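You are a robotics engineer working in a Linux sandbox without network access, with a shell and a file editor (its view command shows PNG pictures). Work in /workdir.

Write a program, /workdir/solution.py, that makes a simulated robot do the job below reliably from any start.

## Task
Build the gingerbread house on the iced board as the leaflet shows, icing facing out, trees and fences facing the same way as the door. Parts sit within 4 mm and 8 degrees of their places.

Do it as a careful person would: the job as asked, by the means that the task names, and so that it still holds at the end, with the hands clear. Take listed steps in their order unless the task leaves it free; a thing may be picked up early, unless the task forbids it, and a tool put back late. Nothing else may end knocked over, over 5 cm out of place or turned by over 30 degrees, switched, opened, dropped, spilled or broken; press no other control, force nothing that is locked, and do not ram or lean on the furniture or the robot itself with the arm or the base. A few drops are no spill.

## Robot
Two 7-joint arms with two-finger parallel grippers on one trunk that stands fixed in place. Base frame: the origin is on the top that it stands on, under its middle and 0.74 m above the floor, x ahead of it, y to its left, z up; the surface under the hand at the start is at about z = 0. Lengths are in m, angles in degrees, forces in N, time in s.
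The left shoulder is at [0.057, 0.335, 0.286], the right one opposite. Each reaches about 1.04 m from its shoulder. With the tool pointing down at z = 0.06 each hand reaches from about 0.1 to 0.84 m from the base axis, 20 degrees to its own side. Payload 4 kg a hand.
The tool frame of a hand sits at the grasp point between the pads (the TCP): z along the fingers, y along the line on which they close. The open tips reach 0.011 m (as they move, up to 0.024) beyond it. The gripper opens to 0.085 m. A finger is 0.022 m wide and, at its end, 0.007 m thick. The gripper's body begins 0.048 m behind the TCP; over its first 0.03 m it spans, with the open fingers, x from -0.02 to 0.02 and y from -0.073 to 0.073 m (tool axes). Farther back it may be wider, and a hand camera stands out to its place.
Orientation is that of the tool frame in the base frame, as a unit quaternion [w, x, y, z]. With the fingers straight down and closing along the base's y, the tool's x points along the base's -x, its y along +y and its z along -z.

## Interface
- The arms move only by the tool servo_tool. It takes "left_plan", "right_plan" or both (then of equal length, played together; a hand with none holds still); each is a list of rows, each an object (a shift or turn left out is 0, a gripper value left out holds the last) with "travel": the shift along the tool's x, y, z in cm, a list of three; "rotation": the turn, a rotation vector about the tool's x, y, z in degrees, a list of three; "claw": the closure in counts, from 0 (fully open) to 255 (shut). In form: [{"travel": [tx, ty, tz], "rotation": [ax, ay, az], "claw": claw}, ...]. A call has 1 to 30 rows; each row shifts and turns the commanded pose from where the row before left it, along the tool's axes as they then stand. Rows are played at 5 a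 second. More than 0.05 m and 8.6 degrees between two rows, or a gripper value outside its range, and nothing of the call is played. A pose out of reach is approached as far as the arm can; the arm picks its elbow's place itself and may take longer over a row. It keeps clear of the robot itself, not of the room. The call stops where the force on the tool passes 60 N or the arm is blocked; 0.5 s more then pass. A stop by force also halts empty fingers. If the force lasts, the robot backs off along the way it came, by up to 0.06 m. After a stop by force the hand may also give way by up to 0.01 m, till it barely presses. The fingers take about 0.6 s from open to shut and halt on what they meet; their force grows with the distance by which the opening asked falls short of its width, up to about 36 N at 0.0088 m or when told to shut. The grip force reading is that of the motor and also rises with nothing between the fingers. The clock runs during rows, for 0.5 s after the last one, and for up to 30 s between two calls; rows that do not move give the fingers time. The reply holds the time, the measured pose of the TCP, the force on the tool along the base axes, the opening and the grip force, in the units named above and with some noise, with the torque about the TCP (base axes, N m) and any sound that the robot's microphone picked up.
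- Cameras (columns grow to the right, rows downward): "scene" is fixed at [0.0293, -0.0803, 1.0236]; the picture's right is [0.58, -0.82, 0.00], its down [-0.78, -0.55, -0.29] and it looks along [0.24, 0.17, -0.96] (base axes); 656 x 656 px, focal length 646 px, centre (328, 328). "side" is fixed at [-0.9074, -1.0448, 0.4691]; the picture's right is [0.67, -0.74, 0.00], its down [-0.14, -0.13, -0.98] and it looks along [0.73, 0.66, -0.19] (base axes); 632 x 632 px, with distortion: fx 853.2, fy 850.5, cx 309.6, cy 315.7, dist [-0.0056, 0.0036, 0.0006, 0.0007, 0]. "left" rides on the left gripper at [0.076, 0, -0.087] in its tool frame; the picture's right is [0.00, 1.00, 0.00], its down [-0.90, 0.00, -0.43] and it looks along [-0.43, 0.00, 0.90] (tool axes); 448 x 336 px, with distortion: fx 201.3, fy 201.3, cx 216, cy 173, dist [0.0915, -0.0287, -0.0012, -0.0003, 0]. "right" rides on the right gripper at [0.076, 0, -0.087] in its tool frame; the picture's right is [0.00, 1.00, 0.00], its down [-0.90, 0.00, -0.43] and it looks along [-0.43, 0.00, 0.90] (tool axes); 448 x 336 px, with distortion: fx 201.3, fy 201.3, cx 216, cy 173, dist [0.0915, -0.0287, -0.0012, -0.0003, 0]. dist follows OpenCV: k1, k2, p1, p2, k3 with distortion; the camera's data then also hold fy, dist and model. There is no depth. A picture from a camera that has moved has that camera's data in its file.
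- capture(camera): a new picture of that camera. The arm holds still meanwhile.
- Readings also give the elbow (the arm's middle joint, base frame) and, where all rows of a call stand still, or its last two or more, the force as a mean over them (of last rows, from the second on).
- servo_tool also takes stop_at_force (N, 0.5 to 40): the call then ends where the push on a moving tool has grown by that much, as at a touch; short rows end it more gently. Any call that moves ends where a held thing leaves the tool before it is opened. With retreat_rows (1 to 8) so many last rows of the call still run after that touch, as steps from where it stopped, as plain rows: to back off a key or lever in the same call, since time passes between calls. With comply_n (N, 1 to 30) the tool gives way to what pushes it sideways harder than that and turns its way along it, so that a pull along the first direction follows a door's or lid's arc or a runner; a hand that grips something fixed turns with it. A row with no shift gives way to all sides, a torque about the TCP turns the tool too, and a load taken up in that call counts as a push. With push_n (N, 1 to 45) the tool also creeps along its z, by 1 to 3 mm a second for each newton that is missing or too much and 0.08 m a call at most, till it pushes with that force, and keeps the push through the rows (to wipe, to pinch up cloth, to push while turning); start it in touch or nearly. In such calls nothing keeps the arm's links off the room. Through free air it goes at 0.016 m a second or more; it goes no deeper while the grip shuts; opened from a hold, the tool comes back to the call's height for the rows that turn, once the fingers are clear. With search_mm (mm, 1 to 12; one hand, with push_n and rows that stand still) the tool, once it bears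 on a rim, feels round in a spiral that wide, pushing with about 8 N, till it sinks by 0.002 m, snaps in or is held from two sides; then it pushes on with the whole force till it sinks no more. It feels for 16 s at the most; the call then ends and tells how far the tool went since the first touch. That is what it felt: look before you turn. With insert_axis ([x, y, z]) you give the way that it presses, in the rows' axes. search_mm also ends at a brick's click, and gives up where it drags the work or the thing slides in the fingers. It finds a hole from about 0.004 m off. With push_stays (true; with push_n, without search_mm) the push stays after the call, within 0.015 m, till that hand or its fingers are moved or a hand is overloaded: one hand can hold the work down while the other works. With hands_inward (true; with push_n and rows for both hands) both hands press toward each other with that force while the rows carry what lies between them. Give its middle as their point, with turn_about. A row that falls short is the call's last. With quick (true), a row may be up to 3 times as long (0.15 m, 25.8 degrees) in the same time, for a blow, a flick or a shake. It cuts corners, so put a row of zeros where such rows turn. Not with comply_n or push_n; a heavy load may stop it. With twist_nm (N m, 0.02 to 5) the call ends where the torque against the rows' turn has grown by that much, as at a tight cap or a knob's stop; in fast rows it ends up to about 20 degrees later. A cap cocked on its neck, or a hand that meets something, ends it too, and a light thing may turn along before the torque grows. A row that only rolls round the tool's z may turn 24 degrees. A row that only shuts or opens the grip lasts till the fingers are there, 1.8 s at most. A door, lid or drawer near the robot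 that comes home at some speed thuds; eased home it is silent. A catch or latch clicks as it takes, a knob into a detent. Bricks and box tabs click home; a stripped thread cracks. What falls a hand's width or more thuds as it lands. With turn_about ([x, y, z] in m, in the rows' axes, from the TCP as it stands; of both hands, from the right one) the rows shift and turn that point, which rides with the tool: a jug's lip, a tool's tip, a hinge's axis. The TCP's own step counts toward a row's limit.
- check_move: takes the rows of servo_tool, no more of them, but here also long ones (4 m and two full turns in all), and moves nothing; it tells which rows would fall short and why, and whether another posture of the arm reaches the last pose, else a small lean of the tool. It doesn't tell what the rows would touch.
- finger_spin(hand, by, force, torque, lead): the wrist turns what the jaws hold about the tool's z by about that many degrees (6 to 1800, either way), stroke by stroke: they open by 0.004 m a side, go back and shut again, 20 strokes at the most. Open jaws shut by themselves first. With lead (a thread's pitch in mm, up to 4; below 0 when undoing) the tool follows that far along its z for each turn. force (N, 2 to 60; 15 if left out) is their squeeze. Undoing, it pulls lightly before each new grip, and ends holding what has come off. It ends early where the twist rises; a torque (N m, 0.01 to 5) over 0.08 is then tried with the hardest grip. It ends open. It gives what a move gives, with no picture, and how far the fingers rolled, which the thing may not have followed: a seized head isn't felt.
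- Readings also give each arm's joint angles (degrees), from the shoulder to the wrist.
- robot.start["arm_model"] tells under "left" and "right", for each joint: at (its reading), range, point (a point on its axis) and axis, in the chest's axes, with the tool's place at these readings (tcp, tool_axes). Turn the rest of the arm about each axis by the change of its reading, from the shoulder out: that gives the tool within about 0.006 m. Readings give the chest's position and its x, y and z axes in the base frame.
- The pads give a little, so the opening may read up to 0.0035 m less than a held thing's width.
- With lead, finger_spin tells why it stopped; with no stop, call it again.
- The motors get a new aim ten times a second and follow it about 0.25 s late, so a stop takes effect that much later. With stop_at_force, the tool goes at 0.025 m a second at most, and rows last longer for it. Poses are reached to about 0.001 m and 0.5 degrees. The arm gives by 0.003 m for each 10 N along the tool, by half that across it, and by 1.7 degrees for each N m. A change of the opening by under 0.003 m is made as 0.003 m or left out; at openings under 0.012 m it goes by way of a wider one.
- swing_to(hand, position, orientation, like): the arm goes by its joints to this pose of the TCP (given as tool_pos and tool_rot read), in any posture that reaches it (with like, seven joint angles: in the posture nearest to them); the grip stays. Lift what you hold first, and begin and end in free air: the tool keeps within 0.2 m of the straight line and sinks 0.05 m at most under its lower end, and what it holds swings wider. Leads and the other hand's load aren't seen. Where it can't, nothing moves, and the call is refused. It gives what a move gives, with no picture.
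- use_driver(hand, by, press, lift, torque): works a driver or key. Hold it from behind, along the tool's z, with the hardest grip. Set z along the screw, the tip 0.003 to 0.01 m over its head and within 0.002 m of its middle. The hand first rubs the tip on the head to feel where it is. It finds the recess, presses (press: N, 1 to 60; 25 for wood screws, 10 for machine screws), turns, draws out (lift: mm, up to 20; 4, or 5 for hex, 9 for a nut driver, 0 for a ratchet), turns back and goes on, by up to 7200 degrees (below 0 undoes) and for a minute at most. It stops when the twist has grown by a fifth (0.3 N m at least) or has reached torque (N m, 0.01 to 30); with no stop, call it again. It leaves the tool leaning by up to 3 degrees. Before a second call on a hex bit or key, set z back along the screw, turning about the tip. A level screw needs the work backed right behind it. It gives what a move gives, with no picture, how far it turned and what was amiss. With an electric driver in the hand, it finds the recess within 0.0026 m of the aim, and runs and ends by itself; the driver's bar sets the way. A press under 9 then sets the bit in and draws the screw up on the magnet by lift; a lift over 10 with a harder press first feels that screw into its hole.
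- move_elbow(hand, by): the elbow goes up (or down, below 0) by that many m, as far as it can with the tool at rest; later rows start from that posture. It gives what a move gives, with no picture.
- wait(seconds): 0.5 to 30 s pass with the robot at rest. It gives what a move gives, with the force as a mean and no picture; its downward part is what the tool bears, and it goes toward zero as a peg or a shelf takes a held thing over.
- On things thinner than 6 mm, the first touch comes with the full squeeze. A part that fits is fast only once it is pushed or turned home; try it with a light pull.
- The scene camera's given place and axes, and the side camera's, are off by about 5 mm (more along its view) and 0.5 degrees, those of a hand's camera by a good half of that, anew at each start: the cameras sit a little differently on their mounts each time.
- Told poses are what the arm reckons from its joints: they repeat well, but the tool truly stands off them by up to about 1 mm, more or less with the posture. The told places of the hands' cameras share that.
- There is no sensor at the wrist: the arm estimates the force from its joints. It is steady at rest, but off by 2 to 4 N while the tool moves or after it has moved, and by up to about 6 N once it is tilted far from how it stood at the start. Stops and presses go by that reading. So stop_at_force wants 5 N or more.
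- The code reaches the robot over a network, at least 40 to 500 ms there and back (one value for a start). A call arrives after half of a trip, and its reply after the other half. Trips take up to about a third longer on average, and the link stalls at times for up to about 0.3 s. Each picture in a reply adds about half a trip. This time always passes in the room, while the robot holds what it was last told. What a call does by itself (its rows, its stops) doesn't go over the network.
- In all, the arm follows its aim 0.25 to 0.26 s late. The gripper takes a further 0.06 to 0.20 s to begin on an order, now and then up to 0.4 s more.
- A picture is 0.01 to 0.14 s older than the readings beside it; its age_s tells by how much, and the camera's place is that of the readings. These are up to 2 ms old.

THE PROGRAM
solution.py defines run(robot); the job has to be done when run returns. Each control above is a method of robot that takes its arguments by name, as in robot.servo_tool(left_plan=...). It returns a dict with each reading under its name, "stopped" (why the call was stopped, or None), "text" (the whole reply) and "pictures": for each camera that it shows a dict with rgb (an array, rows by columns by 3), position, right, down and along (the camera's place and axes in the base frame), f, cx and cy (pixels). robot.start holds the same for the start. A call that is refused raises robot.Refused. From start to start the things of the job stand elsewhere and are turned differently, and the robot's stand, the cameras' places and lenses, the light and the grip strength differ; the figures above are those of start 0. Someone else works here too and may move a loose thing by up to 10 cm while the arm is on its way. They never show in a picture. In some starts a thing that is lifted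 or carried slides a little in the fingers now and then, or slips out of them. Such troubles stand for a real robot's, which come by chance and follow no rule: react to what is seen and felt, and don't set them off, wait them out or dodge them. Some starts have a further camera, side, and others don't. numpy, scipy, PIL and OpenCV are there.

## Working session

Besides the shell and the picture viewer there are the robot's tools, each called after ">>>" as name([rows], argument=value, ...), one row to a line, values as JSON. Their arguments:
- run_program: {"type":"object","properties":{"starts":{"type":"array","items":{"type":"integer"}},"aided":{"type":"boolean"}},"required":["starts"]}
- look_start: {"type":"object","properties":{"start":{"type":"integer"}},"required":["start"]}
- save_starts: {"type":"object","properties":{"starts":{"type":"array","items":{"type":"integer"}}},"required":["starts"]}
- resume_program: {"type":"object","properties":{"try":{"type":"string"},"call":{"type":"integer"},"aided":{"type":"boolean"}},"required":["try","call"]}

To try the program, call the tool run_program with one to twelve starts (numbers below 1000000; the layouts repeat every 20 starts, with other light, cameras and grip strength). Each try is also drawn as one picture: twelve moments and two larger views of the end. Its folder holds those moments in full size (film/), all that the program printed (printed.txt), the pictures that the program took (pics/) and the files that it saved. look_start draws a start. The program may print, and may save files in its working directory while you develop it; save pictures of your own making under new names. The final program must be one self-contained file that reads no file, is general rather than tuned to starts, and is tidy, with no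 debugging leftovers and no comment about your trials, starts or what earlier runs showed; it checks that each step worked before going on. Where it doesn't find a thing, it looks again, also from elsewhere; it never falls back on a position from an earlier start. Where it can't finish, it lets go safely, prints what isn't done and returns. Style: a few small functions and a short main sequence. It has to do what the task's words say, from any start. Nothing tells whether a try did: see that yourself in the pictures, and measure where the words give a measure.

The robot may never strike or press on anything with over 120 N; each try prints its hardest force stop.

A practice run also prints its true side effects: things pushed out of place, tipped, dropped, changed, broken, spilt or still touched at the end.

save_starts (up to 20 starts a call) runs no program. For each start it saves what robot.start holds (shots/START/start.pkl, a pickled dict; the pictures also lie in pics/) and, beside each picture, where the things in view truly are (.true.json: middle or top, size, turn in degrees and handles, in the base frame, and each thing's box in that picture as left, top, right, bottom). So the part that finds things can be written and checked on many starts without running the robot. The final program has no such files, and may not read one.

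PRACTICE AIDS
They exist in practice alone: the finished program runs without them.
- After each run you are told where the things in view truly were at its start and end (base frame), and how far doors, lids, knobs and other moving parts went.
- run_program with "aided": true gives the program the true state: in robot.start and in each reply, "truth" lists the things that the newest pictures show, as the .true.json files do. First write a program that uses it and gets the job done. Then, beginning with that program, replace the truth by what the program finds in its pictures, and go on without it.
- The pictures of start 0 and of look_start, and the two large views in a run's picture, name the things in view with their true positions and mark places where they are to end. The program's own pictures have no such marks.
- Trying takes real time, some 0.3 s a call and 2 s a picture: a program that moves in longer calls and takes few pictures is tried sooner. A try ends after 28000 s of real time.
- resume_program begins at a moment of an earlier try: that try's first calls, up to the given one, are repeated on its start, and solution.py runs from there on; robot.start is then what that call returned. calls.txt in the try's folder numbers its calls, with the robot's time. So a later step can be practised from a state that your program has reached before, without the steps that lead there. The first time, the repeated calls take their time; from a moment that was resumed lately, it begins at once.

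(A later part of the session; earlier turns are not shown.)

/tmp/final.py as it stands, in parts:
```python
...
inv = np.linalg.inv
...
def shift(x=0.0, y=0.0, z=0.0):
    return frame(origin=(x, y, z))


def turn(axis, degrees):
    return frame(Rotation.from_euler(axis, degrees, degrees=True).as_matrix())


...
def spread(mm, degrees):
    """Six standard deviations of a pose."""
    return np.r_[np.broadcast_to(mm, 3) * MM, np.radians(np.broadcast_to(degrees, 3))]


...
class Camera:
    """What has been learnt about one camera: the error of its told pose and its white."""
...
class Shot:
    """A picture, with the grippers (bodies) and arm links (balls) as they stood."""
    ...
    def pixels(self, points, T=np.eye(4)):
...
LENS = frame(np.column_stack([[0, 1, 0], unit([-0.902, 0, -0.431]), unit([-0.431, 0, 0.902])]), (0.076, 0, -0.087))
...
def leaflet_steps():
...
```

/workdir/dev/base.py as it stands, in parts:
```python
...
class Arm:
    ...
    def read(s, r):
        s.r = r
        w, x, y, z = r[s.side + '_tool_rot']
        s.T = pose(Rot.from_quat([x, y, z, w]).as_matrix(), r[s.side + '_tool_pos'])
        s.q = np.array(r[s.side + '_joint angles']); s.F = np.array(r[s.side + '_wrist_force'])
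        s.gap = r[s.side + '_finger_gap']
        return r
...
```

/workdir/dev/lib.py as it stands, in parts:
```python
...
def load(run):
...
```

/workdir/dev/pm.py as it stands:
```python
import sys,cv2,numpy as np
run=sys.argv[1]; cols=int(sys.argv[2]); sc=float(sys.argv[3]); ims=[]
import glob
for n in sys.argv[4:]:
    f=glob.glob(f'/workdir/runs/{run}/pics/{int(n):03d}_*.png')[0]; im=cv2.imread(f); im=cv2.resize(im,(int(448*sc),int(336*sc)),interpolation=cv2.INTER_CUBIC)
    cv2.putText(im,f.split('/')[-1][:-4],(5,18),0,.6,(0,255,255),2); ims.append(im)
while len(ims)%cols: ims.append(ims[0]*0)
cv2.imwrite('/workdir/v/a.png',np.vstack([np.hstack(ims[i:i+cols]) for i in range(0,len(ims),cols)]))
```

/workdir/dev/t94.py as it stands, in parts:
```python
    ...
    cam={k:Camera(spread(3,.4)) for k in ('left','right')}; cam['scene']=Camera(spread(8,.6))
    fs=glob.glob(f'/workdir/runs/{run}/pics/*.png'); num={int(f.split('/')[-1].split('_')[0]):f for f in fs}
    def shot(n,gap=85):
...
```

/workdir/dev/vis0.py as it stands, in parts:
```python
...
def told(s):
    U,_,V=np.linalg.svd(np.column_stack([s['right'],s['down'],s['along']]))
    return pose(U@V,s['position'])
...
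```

```bash
cd /workdir/dev; grep -v "# DEV" p3_arm.py | sed -n '/^class Arm/,$p'
```

```text
class Arm:
    def __init__(self, robot, side, room):
        self.robot, self.side, self.room = robot, side, room
        self.kin = Kinematics(robot.start["arm_model"][side], np.array(robot.start["chest position"]))
        self.column = np.array([(*self.kin.points[0, :2], z, 0.055 + 0.015 * (z > 0.27)) for z in np.arange(0, 0.72, 0.05)])
        self.stand = self.column[:6]
        self.camera, self.other, self.load, self.source = Camera(spread(3, 0.4)), None, None, None
        self.note(robot.start)
        self.aim, self.claw = self.tool, 0

    def note(self, reply):
        w, x, y, z = reply[self.side + "_tool_rot"]
        self.tool = frame(Rotation.from_quat([x, y, z, w]).as_matrix(), reply[self.side + "_tool_pos"])
        self.q, self.gap = np.array(reply[self.side + "_joint angles"]), reply[self.side + "_finger_gap"]
        self.grip = reply[self.side + "_finger_force"]
        return reply["stopped"]

    @contextmanager
    def supposing(self, gap):
        actual, self.gap = self.gap, gap
        yield
        self.gap = actual

    def hand(self):
        return Body(gripper(round(self.gap / MM)), self.tool)

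    def bulk(self):
        """Balls that enclose this arm, its stand and its hand as they are now."""
        return np.r_[self.stand, self.balls([self.tool], self.q[None], self.gap)[0]]

    def outline(self, tools, q, gap):
        """Balls on the arm and the gripper at these poses, with a margin that grows away from the finger tips."""
        skin = gripper(round(gap / MM)).skin
        margins = 0.05 * (reach_of_tips(gap) - skin[:, 2])
        balls = self.balls(tools, q, gap)[:, :-4].reshape(-1, 4)
        return np.concatenate([balls + [0, 0, 0, 0.004]] + [np.c_[carry(T, skin), margins] for T in tools])

    def off_itself(self, tools, q):
        """The least distance of the hand from its own stand and upper arm at these poses."""
        pairs = zip(hand_balls(tools, self.gap), self.kin.balls(q))
        return min(ball_gap(hand, np.r_[self.stand, links[:7]]) for hand, links in pairs) - 0.005

    def balls(self, tools, q, gap):
        """Balls that enclose the arm and its hand at these poses."""
        return np.concatenate([self.kin.balls(q), hand_balls(tools, gap)], 1)

    def off_other(self, tools, q, parked=False):
        """The least distance at these poses from the other arm, as it is now or when it is parked."""
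        return ball_gap(self.balls(tools, q, self.gap), self.other.column if parked else self.other.bulk())

    def clearance(self, tools, q, travelling=False, load=None):
        """The least distance of the arm and its load from the room at these poses."""
        least = min(self.room.clearance(self.outline(tools, q, self.gap), travelling), self.off_itself(tools, q))
        return min(least, self.room.clearance(load_balls(tools, load))) if load else least

    def glide(self, *goals, step=0.04, **options):
        """Move straight through these poses as far as the arm can; tells why the move was stopped, if it was."""
        rows, last = [], self.aim
        for goal in goals:
            distance, angle = apart(last, goal)
            for pose in between(last, goal, int(max(distance / step, angle / 8)) + 1):
                d, last = twist_of(inv(last) @ pose), pose
                rows.append({"travel": (d[:3] * 100).tolist(), "rotation": np.degrees(d[3:]).tolist()})
        for i in range(0, len(rows), 30):
            reply = self.robot.servo_tool(**{self.side + "_plan": rows[i:i + 30]}, **options)
            if self.note(reply) or f"{self.side} hand out of reach" in reply["text"]:
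                self.aim = self.tool
                return reply["stopped"]
        self.aim = goals[-1] if self.is_at(goals[-1], 0.01) else self.tool
        return None

    def is_at(self, pose, within=0.005):
        return apart(self.tool, pose)[0] < within

    def move(self, *goals, **options):
        stopped = self.glide(*goals, **options)
        if stopped:
            raise Trouble(f"the {self.side} arm was stopped: {stopped}")

    def settle(self, goal):
        """Bring the load's foot closely to where this tool pose has it, making up for what the arm falls short."""
        self.move(shift(*(self.aim - self.tool)[:3, 3] / 2) @ goal)
        for _ in range(3):
            short = ((goal - self.tool) @ self.load.pose)[:3, 3]
            if norm(short) > 0.3 * MM:
                self.move(shift(*0.8 * short) @ self.aim)

    def fingers(self, gap):
        claw = min(round(255 * (1 - gap / OPEN)), 255)
        if claw != self.claw:
            self.claw = claw
            self.note(self.robot.servo_tool(**{self.side + "_plan": [{"claw": claw}]}))

    def pinch(self, width):
        """Close lightly on a brittle thing.

        The fingers often stop short, so they close anew till the grip will do. About a millimetre under the width
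        the grip leaps, so the first goes only square the thing up, and they go that far only as a last resort.
        """
        self.fingers(width)
        goes = [(1 / 3, 2.6)] * 4 + [(2 / 3, enough) for enough in np.linspace(2.4, 1.2, 10)]
        goes += [(under, 0.8) for under in (1, 1, 1, 1, 4 / 3, 5 / 3, 2)]
        for k, (under, enough) in enumerate(goes):
            if self.grip > 1.5 and self.gap > width + 0.55 * MM:
                break
            self.fingers(width + (5 + k % 3) * MM)
            self.fingers(width - under * MM)
            if self.grip > enough:
                break

    def holding(self):
        """Whether the fingers press on something; a low reading is taken anew, as a light grip is near the noise."""
        for _ in range(4):
            if self.grip > 0.6:
                return True
            self.note(self.robot.wait(seconds=0.5))
        return False

    def swing(self, tools, way):
        """Go by the joints to the last of these poses, in shorter swings if the whole one is refused."""
        x, y, z, w = Rotation.from_matrix(tools[-1][:3, :3]).as_quat()
        try:
            stopped = self.note(self.robot.swing_to(hand=self.side, position=tools[-1][:3, 3].tolist(),
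                                                    orientation=[w, x, y, z], like=way[-1].tolist()))
        except self.robot.Refused:
            if len(way) < 2:
                raise
            half = len(way) // 2
            self.swing(tools[:half], way[:half])
            return self.swing(tools[half:], way[half:])
        self.aim = self.tool if stopped else tools[-1]
        if stopped:
            raise Trouble(f"the {self.side} arm was stopped: {stopped}")

    def look(self):
        data = self.robot.capture(camera=self.side)["pictures"][self.side]
        shot = Shot(data, self.camera, [self.hand(), self.other.hand()], np.r_[self.bulk()[:15], self.other.bulk()[:-4]])
        return shot

    def imagine(self, tool, hands, balls=np.zeros((0, 4))):
        """What a picture from a tool pose would cover, with the grippers and these balls standing as given."""
        shot = Shot(self.robot.start["pictures"][self.side], self.camera, hands, balls)
        shot.told = tool @ LENS
        return shot

    def follow(self, q, poses):
        """The joint angles at these poses when they are reached one by one from q, or None.

        A joint that is near its end at the outset may go a little further, as the arm can spare it by moving its elbow.
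        """
        way, least = [q], np.minimum(2, self.kin.slack(q) - 6)
        for pose in poses:
            q, reached = self.kin.solve(pose[None], way[-1][None], 10)
            if not reached[0] or (self.kin.slack(q) < least).any():
                return None
            way.append(q[0])
        return np.array(way[1:])

    def draw_back(self, distance, step):
        """Go back along the fingers by this distance, or by less where the arm would meet something fixed."""
        for share in (1, 0.85, 0.7, 0.6, 0.5):
            goal = self.aim @ shift(z=-share * distance)
            q = self.kin.solve(goal[None], self.q[None])[0]
            if distance_from(self.room.fixed, self.outline([goal], q, self.gap), False) > 0:
                break
        self.move(goal, step=step)

    def lifted(self, pose, q, height, load, alone):
        """A clear pose at this height over a pose, if need be drawn toward the middle, and its joint angles; or None."""
        inward = unit([0.3 - pose[0, 3], 0.4 * self.stand[0, 1] - pose[1, 3], 0])
        least = min(0, self.off_other([pose], q[None], alone)) - 0.004
        graze = min(-0.004, distance_from(self.room.fixed, self.outline([pose], q[None], self.gap), False) - MM)
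        for aside in (0, 0.04, 0.08):
            line = between(pose, shift(*(max(0, height - pose[2, 3]) * UP + aside * inward)) @ pose, 4)
            way = self.follow(q, line)
            if way is None or self.off_other(line, way, alone) < least or self.clearance(line[-1:], way[-1:], True, load) < 0.01:
                continue
            balls = np.r_[self.outline(line, way, self.gap), load_balls(line, load)]
            if distance_from(self.room.bodies(), balls) > (0.002 if aside else graze):
                return line[-1], way[-1]
        return None

    def between_stops(self, first, last):
        """Tool poses and joint angles on the way by the joints from one stop to the next."""
        way = np.linspace(first[1], last[1], 3 + int(abs(last[1] - first[1]).max() / 7))
        tools = self.kin.chain(way)[2]
        tools[[0, -1]] = first[0], last[0]
        return tools, way

    def is_clear(self, stops, load, alone):
        """Whether the way by these stops has room enough, or about as much as its ends have."""
        tools, way = map(np.concatenate, zip(*map(self.between_stops, stops, stops[1:])))
        ends = tools[[0, -1]], way[[0, -1]]
        least = min(0.002, self.off_other(tools[:1], way[:1], alone) - 0.001)
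        if self.off_other(tools, way, alone) < np.clip(self.off_other(*ends, alone) - 0.004, least, 0.015):
            return False
        return self.clearance(tools, way, True, load) > np.clip(self.clearance(*ends, True, load) - 0.005, 0.008, 0.02)

    def route(self, start, q_start, goal, q_goal, load=None, alone=False):
        """The stops (pose, joint angles) of a clear way between two poses: as low as may be, or else with the arm drawn in."""
        ends = []
        for height in (0, 0.17, 0.2, 0.23, 0.27, 0.32):
            first = self.lifted(start, q_start, height, load, alone)
            last = first and self.lifted(goal, q_goal, height, load, alone)
            if last:
                ends.append((first, last))
                if self.is_clear(ends[-1], load, alone):
                    return ends[-1]
        for (first, last), share, fold in product(ends[::-2], (0.5, 0.75, 0.25, 1, 0), ((0, 104), (20, 85), (-14, 120))):
            q = first[1] + share * (last[1] - first[1])
            q[1:6] = fold[0], 0, fold[1], 0, 180 - sum(fold)
            stops = first, (self.kin.chain(q[None])[2][0], q), last
            if self.is_clear(stops, load, alone):
                return stops
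        return None

    def travel(self, goal, q):
        """Take the hand and its load to a pose; tells whether there was a way."""
        stops = self.route(self.tool, self.q, goal, q, self.load)
        if stops is None:
            return False
        if apart(self.aim, stops[0][0])[0] > 0.003:
            self.move(stops[0][0], step=0.025)
        if not self.is_at(stops[0][0], 0.008):
            return False
        try:
            for tools, way in map(self.between_stops, stops, stops[1:]):
                legs = 1 + int(norm(np.diff(tools[:, :3, 3], axis=0), axis=1).sum() / 0.45)
                for leg in np.array_split(np.arange(1, len(way)), min(legs, len(way) - 1)):
                    self.swing(tools[leg], way[leg])
        except self.robot.Refused:
            return False
        if apart(self.aim, goal)[0] > 0.001:
            self.move(goal, step=0.025)
        return self.is_at(goal)

    def go_to_any(self, goals, costs=0.0, margin=0.015):
        """Go to the handiest of these poses that is clear; tells whether there was one."""
        goals = np.array(goals)
        postures, strain = self.kin.postures(goals)
        total = strain + costs + abs(postures - self.q).max(1) / 150
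        least = min(0.02, self.other.off_other([self.other.tool], self.other.q[None], True) - 0.005)
        for i in np.argsort(total)[:np.isfinite(total).sum()][:150]:
            pose, q = goals[[i]], postures[[i]]
            if self.off_other(pose, q) > least and self.clearance(pose, q) > margin and self.travel(pose[0], q[0]):
                return True
        return False

    def view(self, target, distance, heading, tilt, asides=(0, 25, -25, 60, -60, 120, -120, 180), steep=(1, 0.4)):
        """A picture of a point, from as near to this direction as the room allows, or None."""
        options = np.array(list(product((0, 0.05), asides, steep, (0, 90, 180, 270))))
        goals = [viewpoint(target, distance + far, heading + aside, tilt * s, roll) for far, aside, s, roll in options]
        costs = 20 * options[:, 0] + (abs(options[:, 1]) / 60 + 1 - options[:, 2]) * tilt / 20
        sights = [np.linspace([*target, 0], [*(goal @ LENS)[:3, 3], 0], 16) for goal in goals]
        costs += [4 * ramp(distance_from([self.room.post], sight, False), 0.018, 0) for sight in sights]
        return self.look() if self.go_to_any(goals, costs) else None

    def park(self):
        """Go out to the side, clear of the work and of the other arm."""
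        side = np.sign(self.kin.points[0, 1])
        goals = [shift(0.2, 0.6 * side, 0.26) @ turn("z", a) @ DOWN for a in range(0, 360, 45)]
        return self.is_at(goals[0], 0.02) or self.go_to_any(goals)

    def clear_the_way(self):
        """Have the other arm park, if need be after this one; tells whether it has."""
        return self.other.park() or (self.park() and self.other.park())
```

```bash
cd /workdir/dev; grep -v "# DEV" p4_site.py | sed -n '/def shows_door/,$p'; grep -v "# DEV" p5_plan.py
```

```text
    def shows_door(self, piece):
        """Look at the faces of a flat piece, and turn its pose so that the icing is toward -y; tells whether it has a door."""
        for way in np.sign(piece.pose[0, 1]) * np.array([1, -1]):
            heading = np.degrees(np.arctan2(way * piece.pose[1, 1], way * piece.pose[0, 1]))
            shot = self.close_view(piece.middle, 0.24, heading, 42, (15, -15, 40, -40), (1, 0.7))
            self.refit(piece, shot, [0.5, 0, 0, 0, 0, 0])
            front, icing, red = face_colours(shot, piece, self.room.pieces(piece))
            if icing > 0.1:
                piece.pose = piece.pose @ turn("z", 0 if front else 180)
                return red > 0.5
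        raise Trouble(f"the icing of the {piece.shape.name} is not to be seen")

    def true_up(self, shots, bodies):
        """True pictures up against the board, whose place is taken as the first of them has it."""
        room = self.room
        level, free = spread([4, 4, 0.2], [0.03, 0.03, 2]), spread(2, 0.25)
        board = fit(shots, BOARD, room.board.pose, level, bodies, slack=spread(1, 0.2)).pose
        board = fit(shots[:1], BOARD, board, level / 2, bodies, (4, 2, 1.5)).pose
        views = [fit([shot], BOARD, board, free, bodies, slack=np.zeros(6)) for shot in shots]
        if sum(view.met - 0.4 * view.due for view in views) < 0:
            raise Trouble("the board is not where it was")
        room.move_board(board)
        for shot, view in zip(shots, views):
            shot.nudge = inv(shot.pose) @ board @ inv(view.pose) @ shot.pose
        return shots

    def regard(self, worker, piece, sigma):
        """The pose of a piece on or over the board, measured against the board."""
        room, part, guess = self.room, piece.shape, piece.pose
        shots = self.true_up([worker.look(), worker.other.look()], room.pieces(piece) + [piece])
        found = fit(shots, part, guess, sigma, room.pieces(piece), floor=room.icing)
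        if found.met < 0.7 * found.due - 3:
            pivots = (0,) if part is LOLLIPOP else (0, -14, 14)
            slid = [guess @ shift(*part.middle) @ shift(x, 0, z) @ turn("y", a) @ shift(*-part.middle)
                    for x, z, a in product((0, -0.007, 0.007), (0, -0.007, 0.006, 0.012), pivots)]
            other = best_fit(shots, part, slid, sigma, room.pieces(piece), floor=room.icing)
            if other.share > 0.65 and other.evidence > found.evidence + 12:
                found = other
        if found.met < 0.4 * found.due - 6:
            raise Trouble(f"the {part.name} is not to be seen where it should be")
        return found.pose

    def look_over(self):
        """Measure the built pieces anew from three sides, and note which of them are lost."""
        room, lost = self.room, []
        house, heading = carry(room.board.pose, (0, 0, 0.03)), np.degrees(np.arctan2(*room.board.pose[1::-1, 0]))
        shots = [self.close_view(house + 0.03 * np.cos(np.radians(a)) * -room.board.pose[:3, 0], 0.25, heading + a, 35)
                 for a in (0, 90, 180)]
        self.true_up(shots, room.pieces())
        for piece in room.built:
            leans = [piece.pose @ turn("x", a) for a in ((0, -4, 4) if piece.shape.flat else (0,))]
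            found = best_fit(shots, piece.shape, leans, spread(1.5, [3, 1, 1]), room.pieces(piece), floor=room.icing)
            if found.evidence > 10 and piece.shape is not WALL:
                piece.pose = found.pose
            elif found.met < 0.35 * found.due - 6:
                lost.append(piece)
        self.lost = lost


# ---------------------------------------------------------------- the leaflet, and how to carry out a step of it

@dataclass(eq=False)
class Way:
    """A piece's poses from its seat: down to just over it, and then into the mouth of its slot."""
    approach: list
    dip: list

    def turned(self, T):
        """The same way for a piece that is turned by T in its seat."""
        return Way(*[list(inv(T) @ np.array(poses) @ T) for poses in (self.approach, self.dip)])


@dataclass(eq=False)
class Step:
    """A piece's seat on the board, the ways that lead there, and the turns that leave it alike."""
    name: str
    part: Part
    seat: np.ndarray
    ways: list
    turns: tuple = (0,)
    door: bool = False
    aside: bool = False


def up(mm, heading=0):
    return shift(z=mm * MM) @ turn("z", heading)


def corner_first(half_length, tilt):
    """Ways that dip one corner into the slot and slide it to the end, so that the other corner must fit."""
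    def pose(side, along, height, share):
        corner = side * half_length * MM
        return shift(corner + side * along * MM, 0, height * MM) @ turn("y", side * tilt * share) @ shift(-corner)

    return [Way([pose(s, -2.2, 38, 1), pose(s, -2.2, 17, 1)],
                [pose(s, -2.2, 14, 1), pose(s, -2.2, 9.3, 1), pose(s, 1.2, 9.3, 1), pose(s, 1.8, 6.5, 0), up(6)])
            for s in (1, -1)]


def leaflet_steps():
    def slot(x, y, heading=0):
        return shift(x * MM, y * MM, -12 * MM) @ turn("z", heading)

    def roof(side):
        return slot(0, 35, 90 - 90 * side) @ shift(52 * MM, 0, 61 * MM) @ turn("y", 40) @ shift(x=-34.2 * MM) @ turn("z", 90)

    between_gables = [Way([up(85, a), up(40, a), up(40), up(18)], [up(14), up(8)]) for a in (25, -25)]
    uphill = shift(y=3 * MM)
    down_to_hooks = [Way([uphill @ up(30), uphill @ up(12)], [uphill @ up(4), uphill @ up(1.5), up(1.5)])]
    sides = (("left", -1), ("right", 1))
    return [Step("door gable", GABLE, slot(0, -10), corner_first(45, 3.5), door=True),
            Step("window gable", GABLE, slot(0, 80, 180), corner_first(45, 3.5)),
            *[Step(f"{name} wall", WALL, slot(41.5 * s, 35, 90 * s), between_gables) for name, s in sides],
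            *[Step(f"{name} roof slab", SLAB, roof(s), down_to_hooks, (0, 180)) for name, s in sides],
            Step("chimney", CHIMNEY, slot(0, 35) @ up(103), [Way([up(35), up(10)], [up(5), up(3)])], (0, 180)),
            *[Step(f"{name} tree", TREE, slot(66 * s, -52), corner_first(9, 13)) for name, s in sides],
            Step("lollipop", LOLLIPOP, slot(26, -52), [Way([up(40), up(18)], [up(14), up(8)])], tuple(range(0, 360, 15))),
            *[Step(f"{name} fence", FENCE, slot(52 * s, -94), corner_first(30, 5)) for name, s in sides]]


@dataclass(eq=False)
class Plan:
    """held: the piece in the tool frame; seat and way as in a step; above: the shift by which the piece is lifted;
    q_pick, q_seat and q_entry: joint angles over the piece, at its seat and over its seat; gap: the opening to take it."""
    cost: float
    arm: Arm
    held: np.ndarray
    width: float
    seat: np.ndarray
    way: Way
    q_pick: np.ndarray
    q_seat: np.ndarray
    q_entry: np.ndarray = None
    above: np.ndarray = None
    gap: float = None


def tilt_of(T):
    """The angle between a pose's z and the vertical."""
    return np.degrees(np.arccos(abs(T[..., 2, 2]).clip(max=1)))


def hides_stick(piece, grasp):
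    """Whether this is the lollipop, and the camera of a hand at this pose has its stick behind its ball."""
    return piece.shape is LOLLIPOP and unit((inv(piece.pose) @ grasp @ LENS)[:3, 3] - LOLLIPOP.ball)[2] > 0.87


def grasps(room, piece, holds):
    """The free tool poses that take these holds of a piece, each with the width there and how awkward it is."""
    ground = 0.018 if piece.bottom > 0.009 else 0.0
    spins = range(0, 180, 20) if piece.shape is LOLLIPOP and is_upright(piece) else [0]
    for grip in holds:
        reach, skin = reach_of_tips(grip.width), gripper(round(opening(grip.width) / MM)).skin
        tips = [(a, b * grip.width / 2, reach) for a in (-0.011, 0.011) for b in (-1, 1)]
        for spin, flip, lean in product(spins, (0, 180), grip.leans):
            G = turn("z", spin) @ grip.pose @ turn("y", lean) @ turn("z", flip) @ shift(z=0.011 - reach)
            G = piece.pose @ shift(z=max(0, grip.floor - carry(G, tips)[:, 2].min())) @ G
            G = shift(z=max(0, ground + 1.5 * MM - carry(G, tips)[:, 2].min())) @ G
            if G[2, 2] < -0.45 and distance_from(room.pieces(piece), np.insert(carry(G, skin), 3, 0, 1), False) > 0:
                yield G, grip.width, grip.cost + (tilt_of(G) / 28) ** 2 + 4 * room.bumps_near(G) + 4 * hides_stick(piece, G)


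def opening(width, play=0.006):
    """How far the fingers open round a piece; unless more play is asked for, just enough to let it go."""
    return min(width + play, 0.08)


def tightness(arm, poses, q, gap, piece):
    """The cost of how near the arm comes to other things at these poses: infinite if it would touch them."""
    room, balls = arm.room, arm.outline(poses, q, gap)
    free = min(distance_from(room.fixed + room.pieces(piece), balls, False), arm.off_itself(poses, q),
               arm.off_other(poses, q, True) - 0.01)
    if min(free, distance_from([room.board], balls)) < 0.4 * MM:
        return np.inf
    return 3 * ramp(free, 0.015, 0) + min(6.0, ramp(room.off_clutter(balls), 0.01, 0).sum() / 40)


def lift_for(room, piece, grasp, width):
    """The shift that lifts a piece free, or None.

    It leads straight up or, from under something, back along the fingers or toward the lollipop's tip.
    """
    skin = carry(piece.pose, piece.shape.skin)
    lowest = Body(gripper(round(opening(width, 0.016) / MM)), grasp).bottom
    height = max(skin[:, 2].max() + 0.018 - lowest, 0.035)
    back = grasp[:3, 2] / grasp[2, 2]
    slant = UP + np.cross(grasp[:3, 1], np.cross(grasp[:3, 1], piece.pose[:3, 2])) * [0.6, 0.6, 0]
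    overhangs = room.fixed + [p for p in room.built if p.shape in (GABLE, SLAB) and piece.shape is LOLLIPOP]
    for lift in height * np.array([UP] if piece.shape.flat else [UP, back, 1.5 * back, slant]):
        path = np.r_[np.linspace(lift / 2, lift, 3), lift + np.outer([0.02, 0.04], UP)]
        if distance_from(overhangs, np.insert(np.concatenate(path[:, None] + skin[::5]), 3, 0.004, 1)) > 0:
            return shift(*lift)
    return None


def work_out(plan, piece):
    """Complete a plan by the moves at both ends, and add to its cost; tells whether they can be made."""
    arm, room = plan.arm, plan.arm.room
    grasp = piece.pose @ inv(plan.held)
    plan.above = lift_for(room, piece, grasp, plan.width)
    if plan.above is None:
        return False
    pick = np.array([grasp, *between(grasp, plan.above @ grasp, 6)])
    place = room.board.pose @ plan.seat @ np.array([np.eye(4), plan.way.dip[1], *plan.way.approach[::-1]]) @ inv(plan.held)
    q_pick, q_place = arm.follow(plan.q_pick, pick), arm.follow(plan.q_seat, place)
    if q_pick is None or q_place is None:
        return False
    plan.q_pick, plan.q_entry = q_pick[-1], q_place[-1]
    plan.cost += tightness(arm, place, q_place, opening(plan.width), piece)
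    plays = [(0.007, 0)] if room.bumps_near(grasp) else [(0.016, 0), (0.007, 5)]
    for play, penalty in plays if plan.cost < np.inf else ():
        plan.gap = opening(plan.width, play)
        cost = tightness(arm, pick, q_pick, plan.gap, piece)
        if cost < np.inf:
            plan.cost += cost + penalty
            return True
    return False


def can_carry(plan, piece):
    arm, room = plan.arm, plan.arm.room
    start = plan.above @ piece.pose @ inv(plan.held)
    entry = room.board.pose @ plan.seat @ plan.way.approach[0] @ inv(plan.held)
    with room.without(piece), arm.supposing(plan.width):
        return arm.route(start, plan.q_pick, entry, plan.q_entry, Body(piece.shape, plan.held), alone=True) is not None


def plans(arms, step, piece):
    """The ways to bring a piece to its seat with one grasp, best first. A wall's iced side is left to the other hand."""
    board, rough, done = arms[0].room.board.pose, [], []
    found = list(grasps(arms[0].room, piece, piece.shape.holds + piece.shape.makeshifts * step.aside))
    if not found:
        return
    tools, widths, awkward = map(np.array, zip(*found))
    held = inv(tools) @ piece.pose
    for arm in arms:
        q_pick, pick_cost = arm.kin.postures(tools)
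        options = [(i, step.seat @ turn("z", a)) for i in np.flatnonzero(np.isfinite(pick_cost)) for a in step.turns]
        options = [(i, seat) for i, seat in options if (seat @ inv(held[i]))[2, 2] < -0.25]
        if options:
            seated = np.array([board @ seat @ inv(held[i]) for i, seat in options])
            for (i, seat), tilt, q, cost in zip(options, tilt_of(seated), *arm.kin.postures(seated)):
                cost += pick_cost[i] + awkward[i] + (tilt / 45) ** 2 + abs(q - q_pick[i]).max() / 150
                cost += 1.5 * (piece.shape is WALL and (board @ seat)[1, 1] * arm.stand[0, 1] < 0)
                ways = [way.turned(inv(step.seat) @ seat) for way in step.ways]
                rough += [Plan(cost, arm, held[i], widths[i], seat, way, q_pick[i], q) for way in ways]
    rough = sorted((plan for plan in rough if plan.cost < 20), key=lambda plan: plan.cost)
    while rough or done:
        best = min(done, key=lambda plan: plan.cost, default=None)
        if rough and (best is None or rough[0].cost < best.cost):
            plan = rough.pop(0)
            if work_out(plan, piece):
                done.append(plan)
        else:
            done.remove(best)
            if can_carry(best, piece):
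                yield best


def facing(arm, target, across):
    """Postures from which an arm's camera sees a point, those first that are near and look along a direction."""
    q, lenses = arm.kin.repertoire
    sight = target - lenses[:, :3, 3]
    x, y, z = np.einsum("nij,ni->jn", lenses[:, :3, :3], sight)
    distance = norm(sight, axis=1)
    keep = np.flatnonzero((abs(x) < 0.65 * z) & (abs(y + 0.2 * z) < 0.32 * z) & (abs(distance - 0.27) < 0.11))
    keep = keep[np.argsort(distance[keep] / (0.3 + abs(unit(sight[keep]) @ across)) + 0.01 * arm.kin.strain(q[keep]))]
    return lenses[keep] @ inv(LENS), q[keep]


def lookouts(plan, load):
    """Poses and joint angles from which the other hand sees the load's place when poised and its height when seated.

    Those come first that leave the least doubt.
    """
    worker, watcher, room, part = plan.arm, plan.arm.other, plan.arm.room, load.shape
    poses = [room.board.pose @ plan.seat @ T for T in (plan.way.approach[0], plan.way.approach[-1], np.eye(4))]
    tools = np.array(poses) @ inv(load.pose)
    tools = np.r_[tools, [tools[2] @ shift(z=-0.04)]]
    bulk = worker.balls(tools, worker.kin.solve(tools, [plan.q_entry] * 4)[0], plan.width)
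    keep_off = np.concatenate([*bulk, worker.stand, load_balls(tools[:3], load)])
    hands = [Body(gripper(round(plan.width / MM)), tool) for tool in tools]
    known = [prior_for(part, play_in_hand(load)) + insight(worker.imagine(tools[i], [hands[i]]), part, poses[i], room)
             for i in (1, 2)]

    def doubt(tool):
        shots = [watcher.imagine(tool, [hands[i], Body(gripper(85), tool)], bulk[i, 9:-4]) for i in (1, 2)]
        total = [before + insight(shot, part, T, room) for before, shot, T in zip(known, shots, poses[1:])]
        first, last = np.sqrt(np.diagonal(inv(total), axis1=1, axis2=2))
        return norm(first * [1, 1, 1, 0.03, 0.03, 0]) + norm(last * [0, 0, 1, 0, 0.015, 0])

    def is_free(tool, q):
        balls = watcher.balls([tool], q[None], OPEN)[0, 1:]
        return ball_gap(balls, keep_off) > 0.012 and room.clearance(balls) > 0.015 and watcher.off_itself([tool], q[None]) > 0.015

    free = (found for found in zip(*facing(watcher, carry(poses[1], part.middle), tools[1][:3, 1])) if is_free(*found))
    return sorted(islice(free, 60), key=lambda found: doubt(found[0]))


def detours(arms, step, piece):
    """Steps that lay a piece down in a free place from where one grasp brings it to its seat, with their costs."""
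    room, part = arms[0].room, piece.shape
    spots = [np.array([[x, y, 0.02, 0.03]]) for x in np.arange(0.14, 0.5, 0.05) for y in np.arange(-0.35, 0.36, 0.05)]
    with room.without(piece):
        spots = [s[0, :3] for s in spots if min(distance_from(room.bodies(), s, False), room.off_clutter(s)[0]) > 0.04]
    rest = np.eye(4) if part.flat else part.rest
    rise = [inv(rest) @ up(mm) @ rest for mm in (40, 10, 5)]
    for spot in sorted(spots, key=lambda spot: norm(spot - piece.middle))[:24:2]:
        for heading in range(0, 360, 60):
            pose = shift(*spot[:2]) @ turn("z", heading) @ shift(*-carry(rest, part.middle) * [1, 1, 0]) @ rest
            aside = Step(f"{step.name} laid aside", part, inv(room.board.pose) @ pose, [Way(rise[:1], rise[1:])], aside=True)
            first = next(plans(arms, aside, piece), None)
            with room.without(piece):
                second = first and next(plans(arms, step, Body(part, pose)), None)
            if second:
                yield first.cost + second.cost, aside
```

```bash
cd /workdir/runs/089_start222; ls pics | grep png | awk -F_ '$1>735 && $1<825' | tr '\n' ' '; cd /workdir/dev; python pm.py 089_start222 3 1.2 $(ls ../runs/089_start222/pics | grep png | awk -F_ '$1>760 {print $1}' | head -12)
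```

```text
739_left.png 740_right.png 742_left.png 743_right.png 749_left.png 750_right.png 752_left.png 753_right.png 756_left.png 757_right.png 768_right.png 777_left.png 801_left.png 802_right.png 804_left.png 805_right.png 812_left.png 813_right.png 815_left.png 816_right.png 822_left.png 823_right.png 
```

View /workdir/v/a.png

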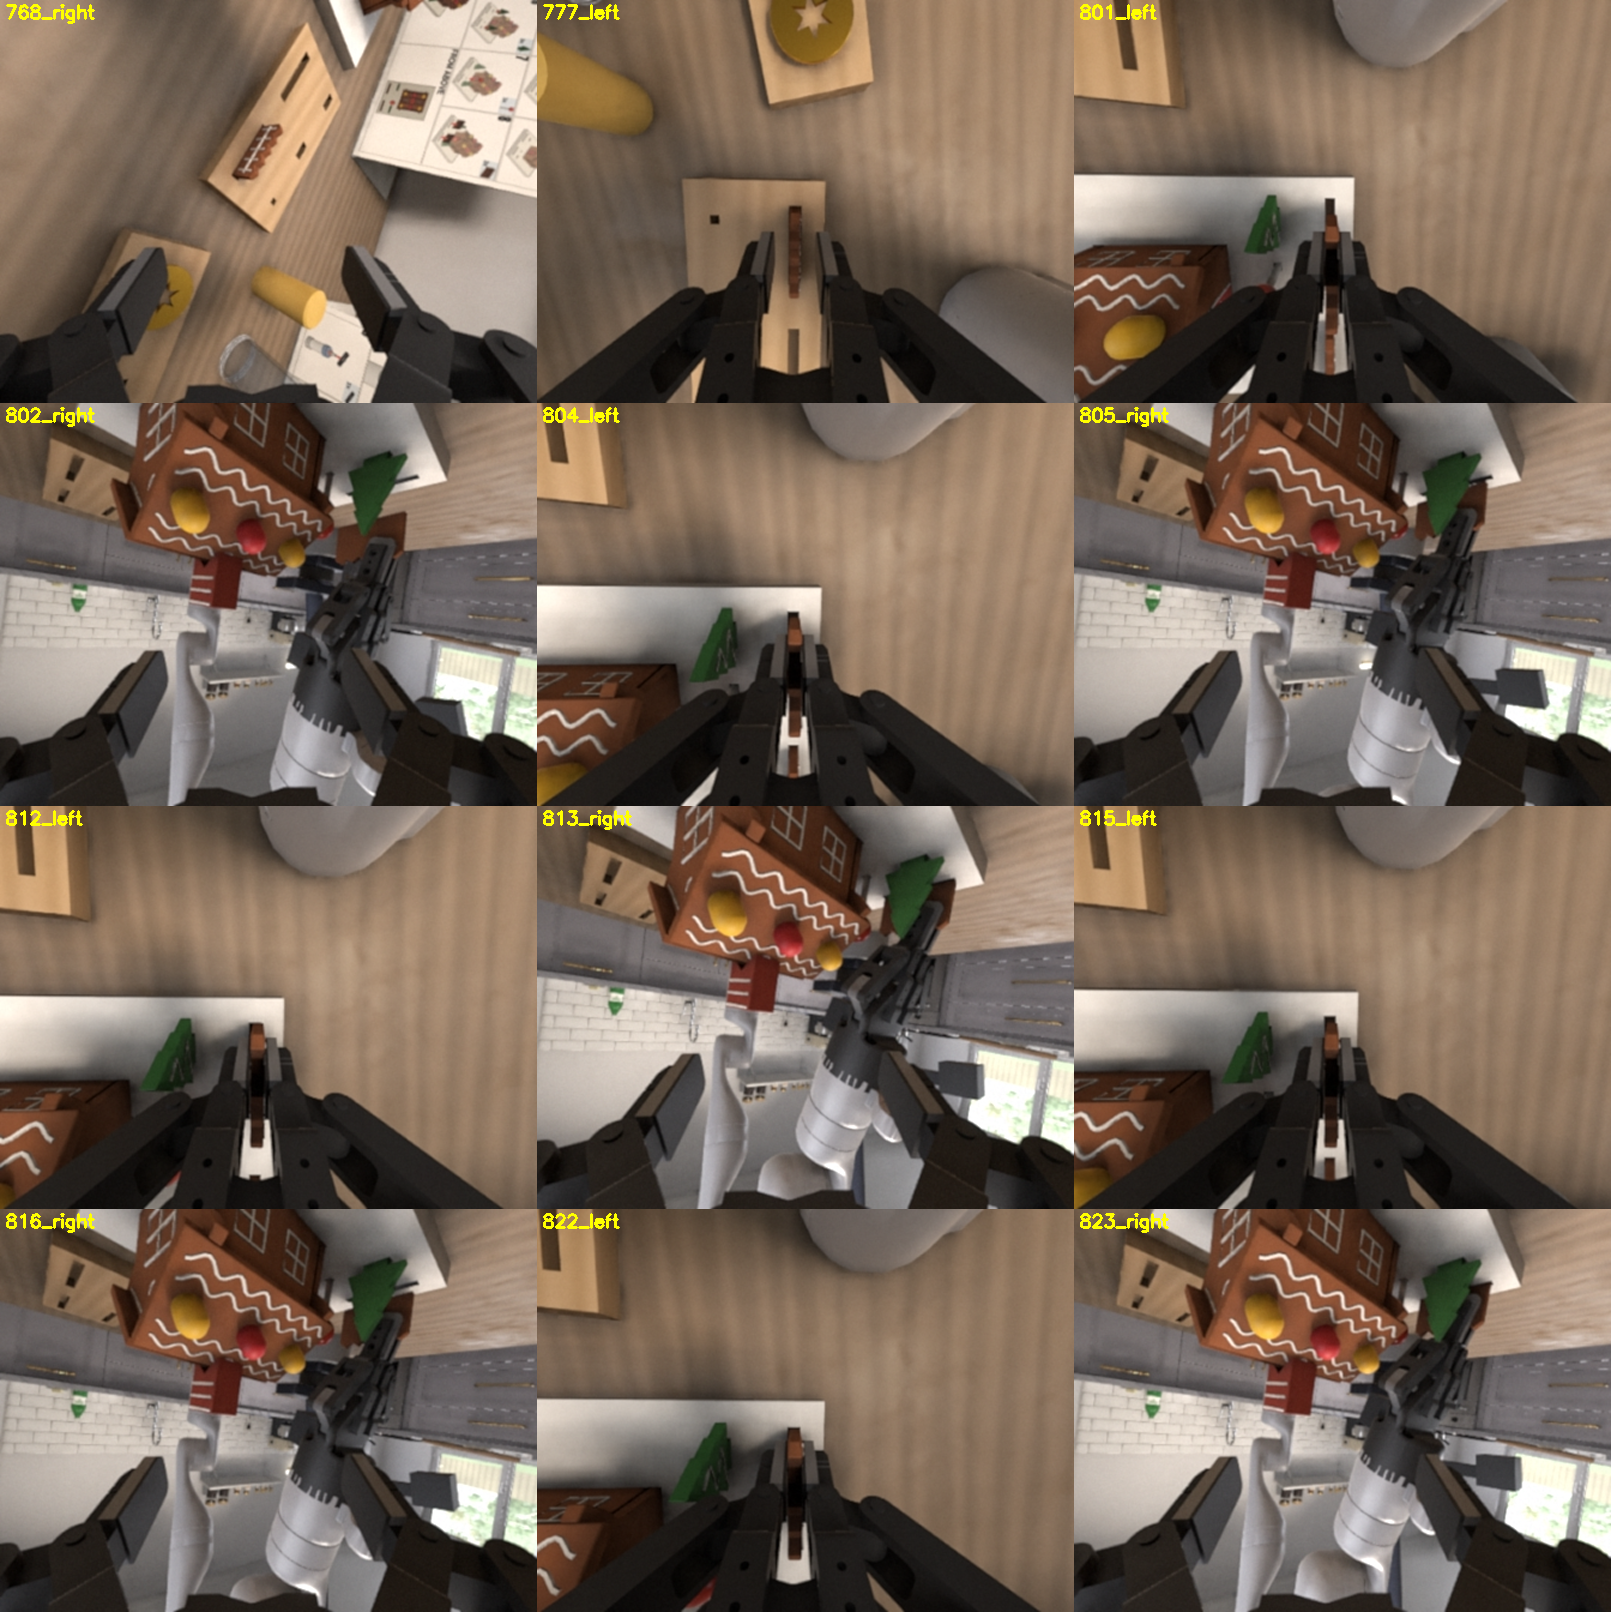

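```bash
cd /workdir/dev; cat lib.py; cat > t95.py <<'E'
exec(open('lib.py').read())
from PIL import Image
run='089_start222'
fs=glob.glob(f'/workdir/runs/{run}/pics/*.png'); num={int(f.split('/')[-1].split('_')[0]):f for f in fs}
B=shift(.226,-.131,.018)@turn('z',-97.8)
seat=B@leaflet_steps()[-1].seat
ims=[]
for n in sorted(num):
    if n<777: continue
    f=num[n]; d=json.load(open(f[:-3]+'json')); d['rgb']=np.array(Image.open(f))[...,:3]
    s=Shot(d,Camera(spread(3,.4)),[],np.zeros((0,4)))
    if 'left' in f:
        T=inv(seat)@s.told@inv(LENS)
        print(n,np.round(T[:3,3]*1000,1),np.round(np.degrees(np.arcsin(T[:2,2])),1),np.round(np.degrees(np.arcsin(T[1,0])),1))
    else:
        c=s.pixels(np.array([[0,0,.02]]),seat)[0].astype(int)
        im=cv2.imread(f)[max(c[1]-45,0):c[1]+45,c[0]-55:c[0]+55][::-1,::-1]
        im=cv2.resize(im,(275,225),interpolation=cv2.INTER_CUBIC); cv2.putText(im,str(n),(5,18),0,.6,(0,255,255),2); ims.append(im)
while len(ims)%6: ims.append(ims[0]*0)
cv2.imwrite('/workdir/v/a.png',np.vstack([np.hstack(ims[i:i+6]) for i in range(0,len(ims),6)]))
E
python t95.py
```

```text
import pickle,json,time,sys,glob
exec(''.join(open('/workdir/dev/'+f).read() for f in ('p1_geom.py','p2_see.py','p3_arm.py','p5_plan.py')))
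from mont import mont
np.set_printoptions(precision=2,suppress=True,linewidth=200)
def heard(a): pass
def keep(s,t): return s
def show(T): return '%s ypr %s'%(T[:3,3]*1000,Rotation.from_matrix(T[:3,:3]).as_euler('ZYX',degrees=True))
def draw(shot,items,sc=3,crop=None,mask=None):
    im=cv2.resize(shot.rgb.astype(np.uint8),None,fx=sc,fy=sc,interpolation=cv2.INTER_CUBIC)
    for shape,T in items:
        p=shot.pixels(shape.rim(carry(inv(T),shot.pose[:3,3]))[0],T)
        for q in (p+.5)*sc-.5: cv2.circle(im,tuple(int(round(a*4)) for a in q),3,(0,255,255),-1,cv2.LINE_AA,2)
    if mask is not None:
        m=cv2.resize(mask,None,fx=sc,fy=sc,interpolation=cv2.INTER_NEAREST); im[cv2.Canny(m*255,50,100)>0]=(255,0,255)
    if crop:
        c=(shot.pixels(items[0][0].middle,items[0][1])*sc).astype(int); c=np.clip(c,crop,np.array(im.shape[1::-1])-crop); im=im[c[1]-crop:c[1]+crop,c[0]-crop:c[0]+crop]
    return im
def truth(i):
    seen={}
    for f in glob.glob(f'/workdir/shots/{i%20}/pics/*.true.json'):
        for t in json.load(open(f))['things']: seen[(t['name'],tuple(t['centre']))]=t
    return list(seen.values())
PARTS={'door gable':GABLE,'window gable':GABLE,'gingerbread wall':WALL,'biscuit tree':TREE,'biscuit fence':FENCE,'roof slab':SLAB,'biscuit chimney':CHIMNEY,'red lollipop':LOLLIPOP}
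def truth_pose(t):
    p=PARTS[t['name']]; yaw=t['yaw']+(90 if p is SLAB else 0)
    if p is LOLLIPOP: return shift(*t['centre'][:2])@turn('z',yaw+LOLLI_YAW)@shift(*-carry(p.rest,p.middle)*[1,1,0])@p.rest
    return shift(*t['centre'][:2])@turn('z',yaw)@p.rest
LOLLI_YAW=270
class Fake:
    def __init__(s,i): s.start=pickle.load(open(f'/workdir/shots/{i}/start.pkl','rb'))
def truth_room(i):
    room=Room(); rb=Fake(i); arms=[Arm(rb,s,room) for s in ('left','right')]; arms[0].other,arms[1].other=arms[::-1]
    pts=[np.array([[5,5,5.]])]
    for t in truth(i):
        if t['name']=='gingerbread leaflet':
            leaf=shift(*t['centre'][:2])@turn('z',t['yaw']+90)@shift(x=-.0965)
            room.fixed+=[Body(LEAFLET,leaf),Body(WINDOW_WALL,leaf)]; room.unseen=Body(UNSEEN,leaf)
        elif t['name']=='iced board': room.board=Body(BOARD,shift(*t['centre'][:2],.018)@turn('z',t['yaw']))
        elif t['name'] in PARTS:
            b=Body(PARTS[t['name']],truth_pose(t)); b.door=t['name']=='door gable'; room.loose.append(b)
        else:
            sz=np.array(t['size'])+[.012,.012,.012]; g=np.stack(np.meshgrid(*[np.arange(-a/2,a/2,d) for a,d in zip(sz,(.006,.006,.012))]),-1).reshape(-1,3)
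            pts.append(carry(shift(*t['centre'])@turn('z',t['yaw']),g))
    if not room.unseen:
        leaf=shift(room.board.pose[0,3]+.14,room.board.pose[1,3]); room.fixed+=[Body(LEAFLET,leaf),Body(WINDOW_WALL,leaf)]; room.unseen=Body(UNSEEN,leaf)
    room.clutter=cKDTree(np.concatenate(pts))
    return room,arms
exec(open('/workdir/dev/p4_site.py').read())
def say(*a): print(*a)
def unbody(b): return Body(gripper(b[0]) if isinstance(b[0],int) else globals()[b[0]],b[1])
def load(run):
    D=pickle.load(open(glob.glob(f'/workdir/runs/{run}/log.pkl')[0],'rb')); cams={}
    for k,(m,w) in D['cams'].items(): cams[k]=Camera(spread(3,.4)); cams[k].mount,cams[k].white=m,w
    S=[]
    for d in D['shots']:
        P=d['told']; s=Shot(dict(right=P[:3,0],down=P[:3,1],along=P[:3,2],position=P[:3,3],rgb=cv2.imdecode(d['png'],1),f=d['focal'][0],fy=d['focal'][1],cx=d['centre'][0],cy=d['centre'][1],dist=d['dist']),cams[d['tag']],[unbody(b) for b in d['hands']],d['balls'])
        s.room=[unbody(b) for b in d['room']]; s.tag=d['tag']; S.append(s)
    for f in D['fits']:
        for k,n in zip(f['shots'],f['nudges']): S[k].nudge=n
        f['part']=globals()[f['part']]; f['pieces']=[unbody(b) for b in f['pieces']]; f['S']=[S[k] for k in f['shots']]
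    return D,S
def fitpics(f,sc=4,crop=300,mask=True):
    return [draw(s,[(f['part'],f['pose']),(BOARD,f['board'])],sc,crop,s.hiding(f['part'],f['pose'],f['pieces']) if mask else None) for s in f['S']]
def log_room(run,p):
    D,S=load(run); i=int(run.split('start')[1]); room=Room(); rb=Fake(i%20); arms=[Arm(rb,s,room) for s in ('left','right')]; arms[0].other,arms[1].other=arms[::-1]
    room.fixed=[unbody(b) for b in D['fixed']]; room.post=room.fixed[0]; room.unseen=Body(UNSEEN,room.fixed[1].pose); room.board=Body(BOARD,D['board']); room.clutter=cKDTree(D['clutter'])
    for b in S[p-1].room: (room.built if abs(carry(inv(room.board.pose),b.middle)[:2]).max()<.1 else room.loose).append(b)
    return room,arms,D,S
def state_room(run,n):
    d=pickle.load(open(f'/workdir/runs/{run}/state{n}.pkl','rb'))
    class R: start=d['start']; Refused=KeyError
    site=Site(R); r=site.room
    r.loose,r.built,more,(r.board,r.unseen)=[[unbody(b) for b in d[k]] for k in ("loose","built","fixed","two")]
    r.fixed+=more; r.clutter=cKDTree(d["clutter"])
    for b,s in zip(r.built,leaflet_steps()): b.step=s
    return site
def pose_arm(arm,hand,q):
    arm.tool=arm.aim=hand[1]; arm.gap=hand[0]*MM; arm.q=arm.kin.solve(arm.tool[None],[q])[0][0]
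777 [252.7 119.6  81.3] [15.8 -0.8] -3.2
801 [10.5  0.2 86.9] [10.8  0.1] 0.3
804 [11.9  1.  62.7] [10.8  0.1] 0.3
812 [10.7  0.2 53.6] [17.4  0.1] 0.3
815 [10.1  0.5 60.1] [14.   0.2] 0.3
822 [ 9.9  1.3 45.3] [17.3  0.2] 0.3
825 [ 8.   1.  39.2] [21.   0.2] 0.4
828 [ 7.5  1.  39.3] [22.1  0.2] 0.4
831 [ 9.2 -0.2 54.2] [18.4  0.2] 0.3
836 [ 7.2  0.8 40.9] [20.  -0.1] -0.0
839 [ 7.   0.7 39.1] [19.9 -0.1] -0.0
842 [ 7.1  0.7 39.2] [19.7  0. ] -0.1
845 [ 7.4 -1.  52.6] [15. -0.] 0.0
852 [ 9.5 -1.2 46.4] [13.6 -0. ] 0.1
855 [ 9.6 -1.1 50.3] [10.3 -0.4] 0.1
862 [12.7 -0.7 38.7] [13.2 -0. ] 0.2
865 [11.5 -1.  38.9] [14.5  0. ] 0.2
868 [11.3 -0.9 38.9] [15.4 -0.1] 0.2
871 [ 9.9 -2.8 50.3] [10.9  0.1] 0.0
878 [11.4 -3.7 38.7] [15.4 -0.1] -0.1
881 [10.1 -4.1 38.8] [15.1 -0.1] -0.0
884 [ 9.8 -3.  38.9] [15.2  0. ] -0.1
887 [10.8 -1.5 46.5] [9.1 0.1] -0.0
893 [13.9 -0.4 38.8] [12.6  0. ] -0.1
896 [11.5 -2.9 44.6] [ 9.6 -0.3] 0.0
903 [10.8 -3.5 38.3] [ 9.2 -0.1] -0.0
906 [11.6 -2.6 42.9] [7.4 0.1] -0.0
913 [11.7 -1.1 37.6] [ 5.4 -0. ] 0.0
917 [12.  -2.2 41.5] [ 5.5 -0. ] 0.0
922 [14.1 -3.4 37.7] [ 5.8 -0.2] 0.1
```

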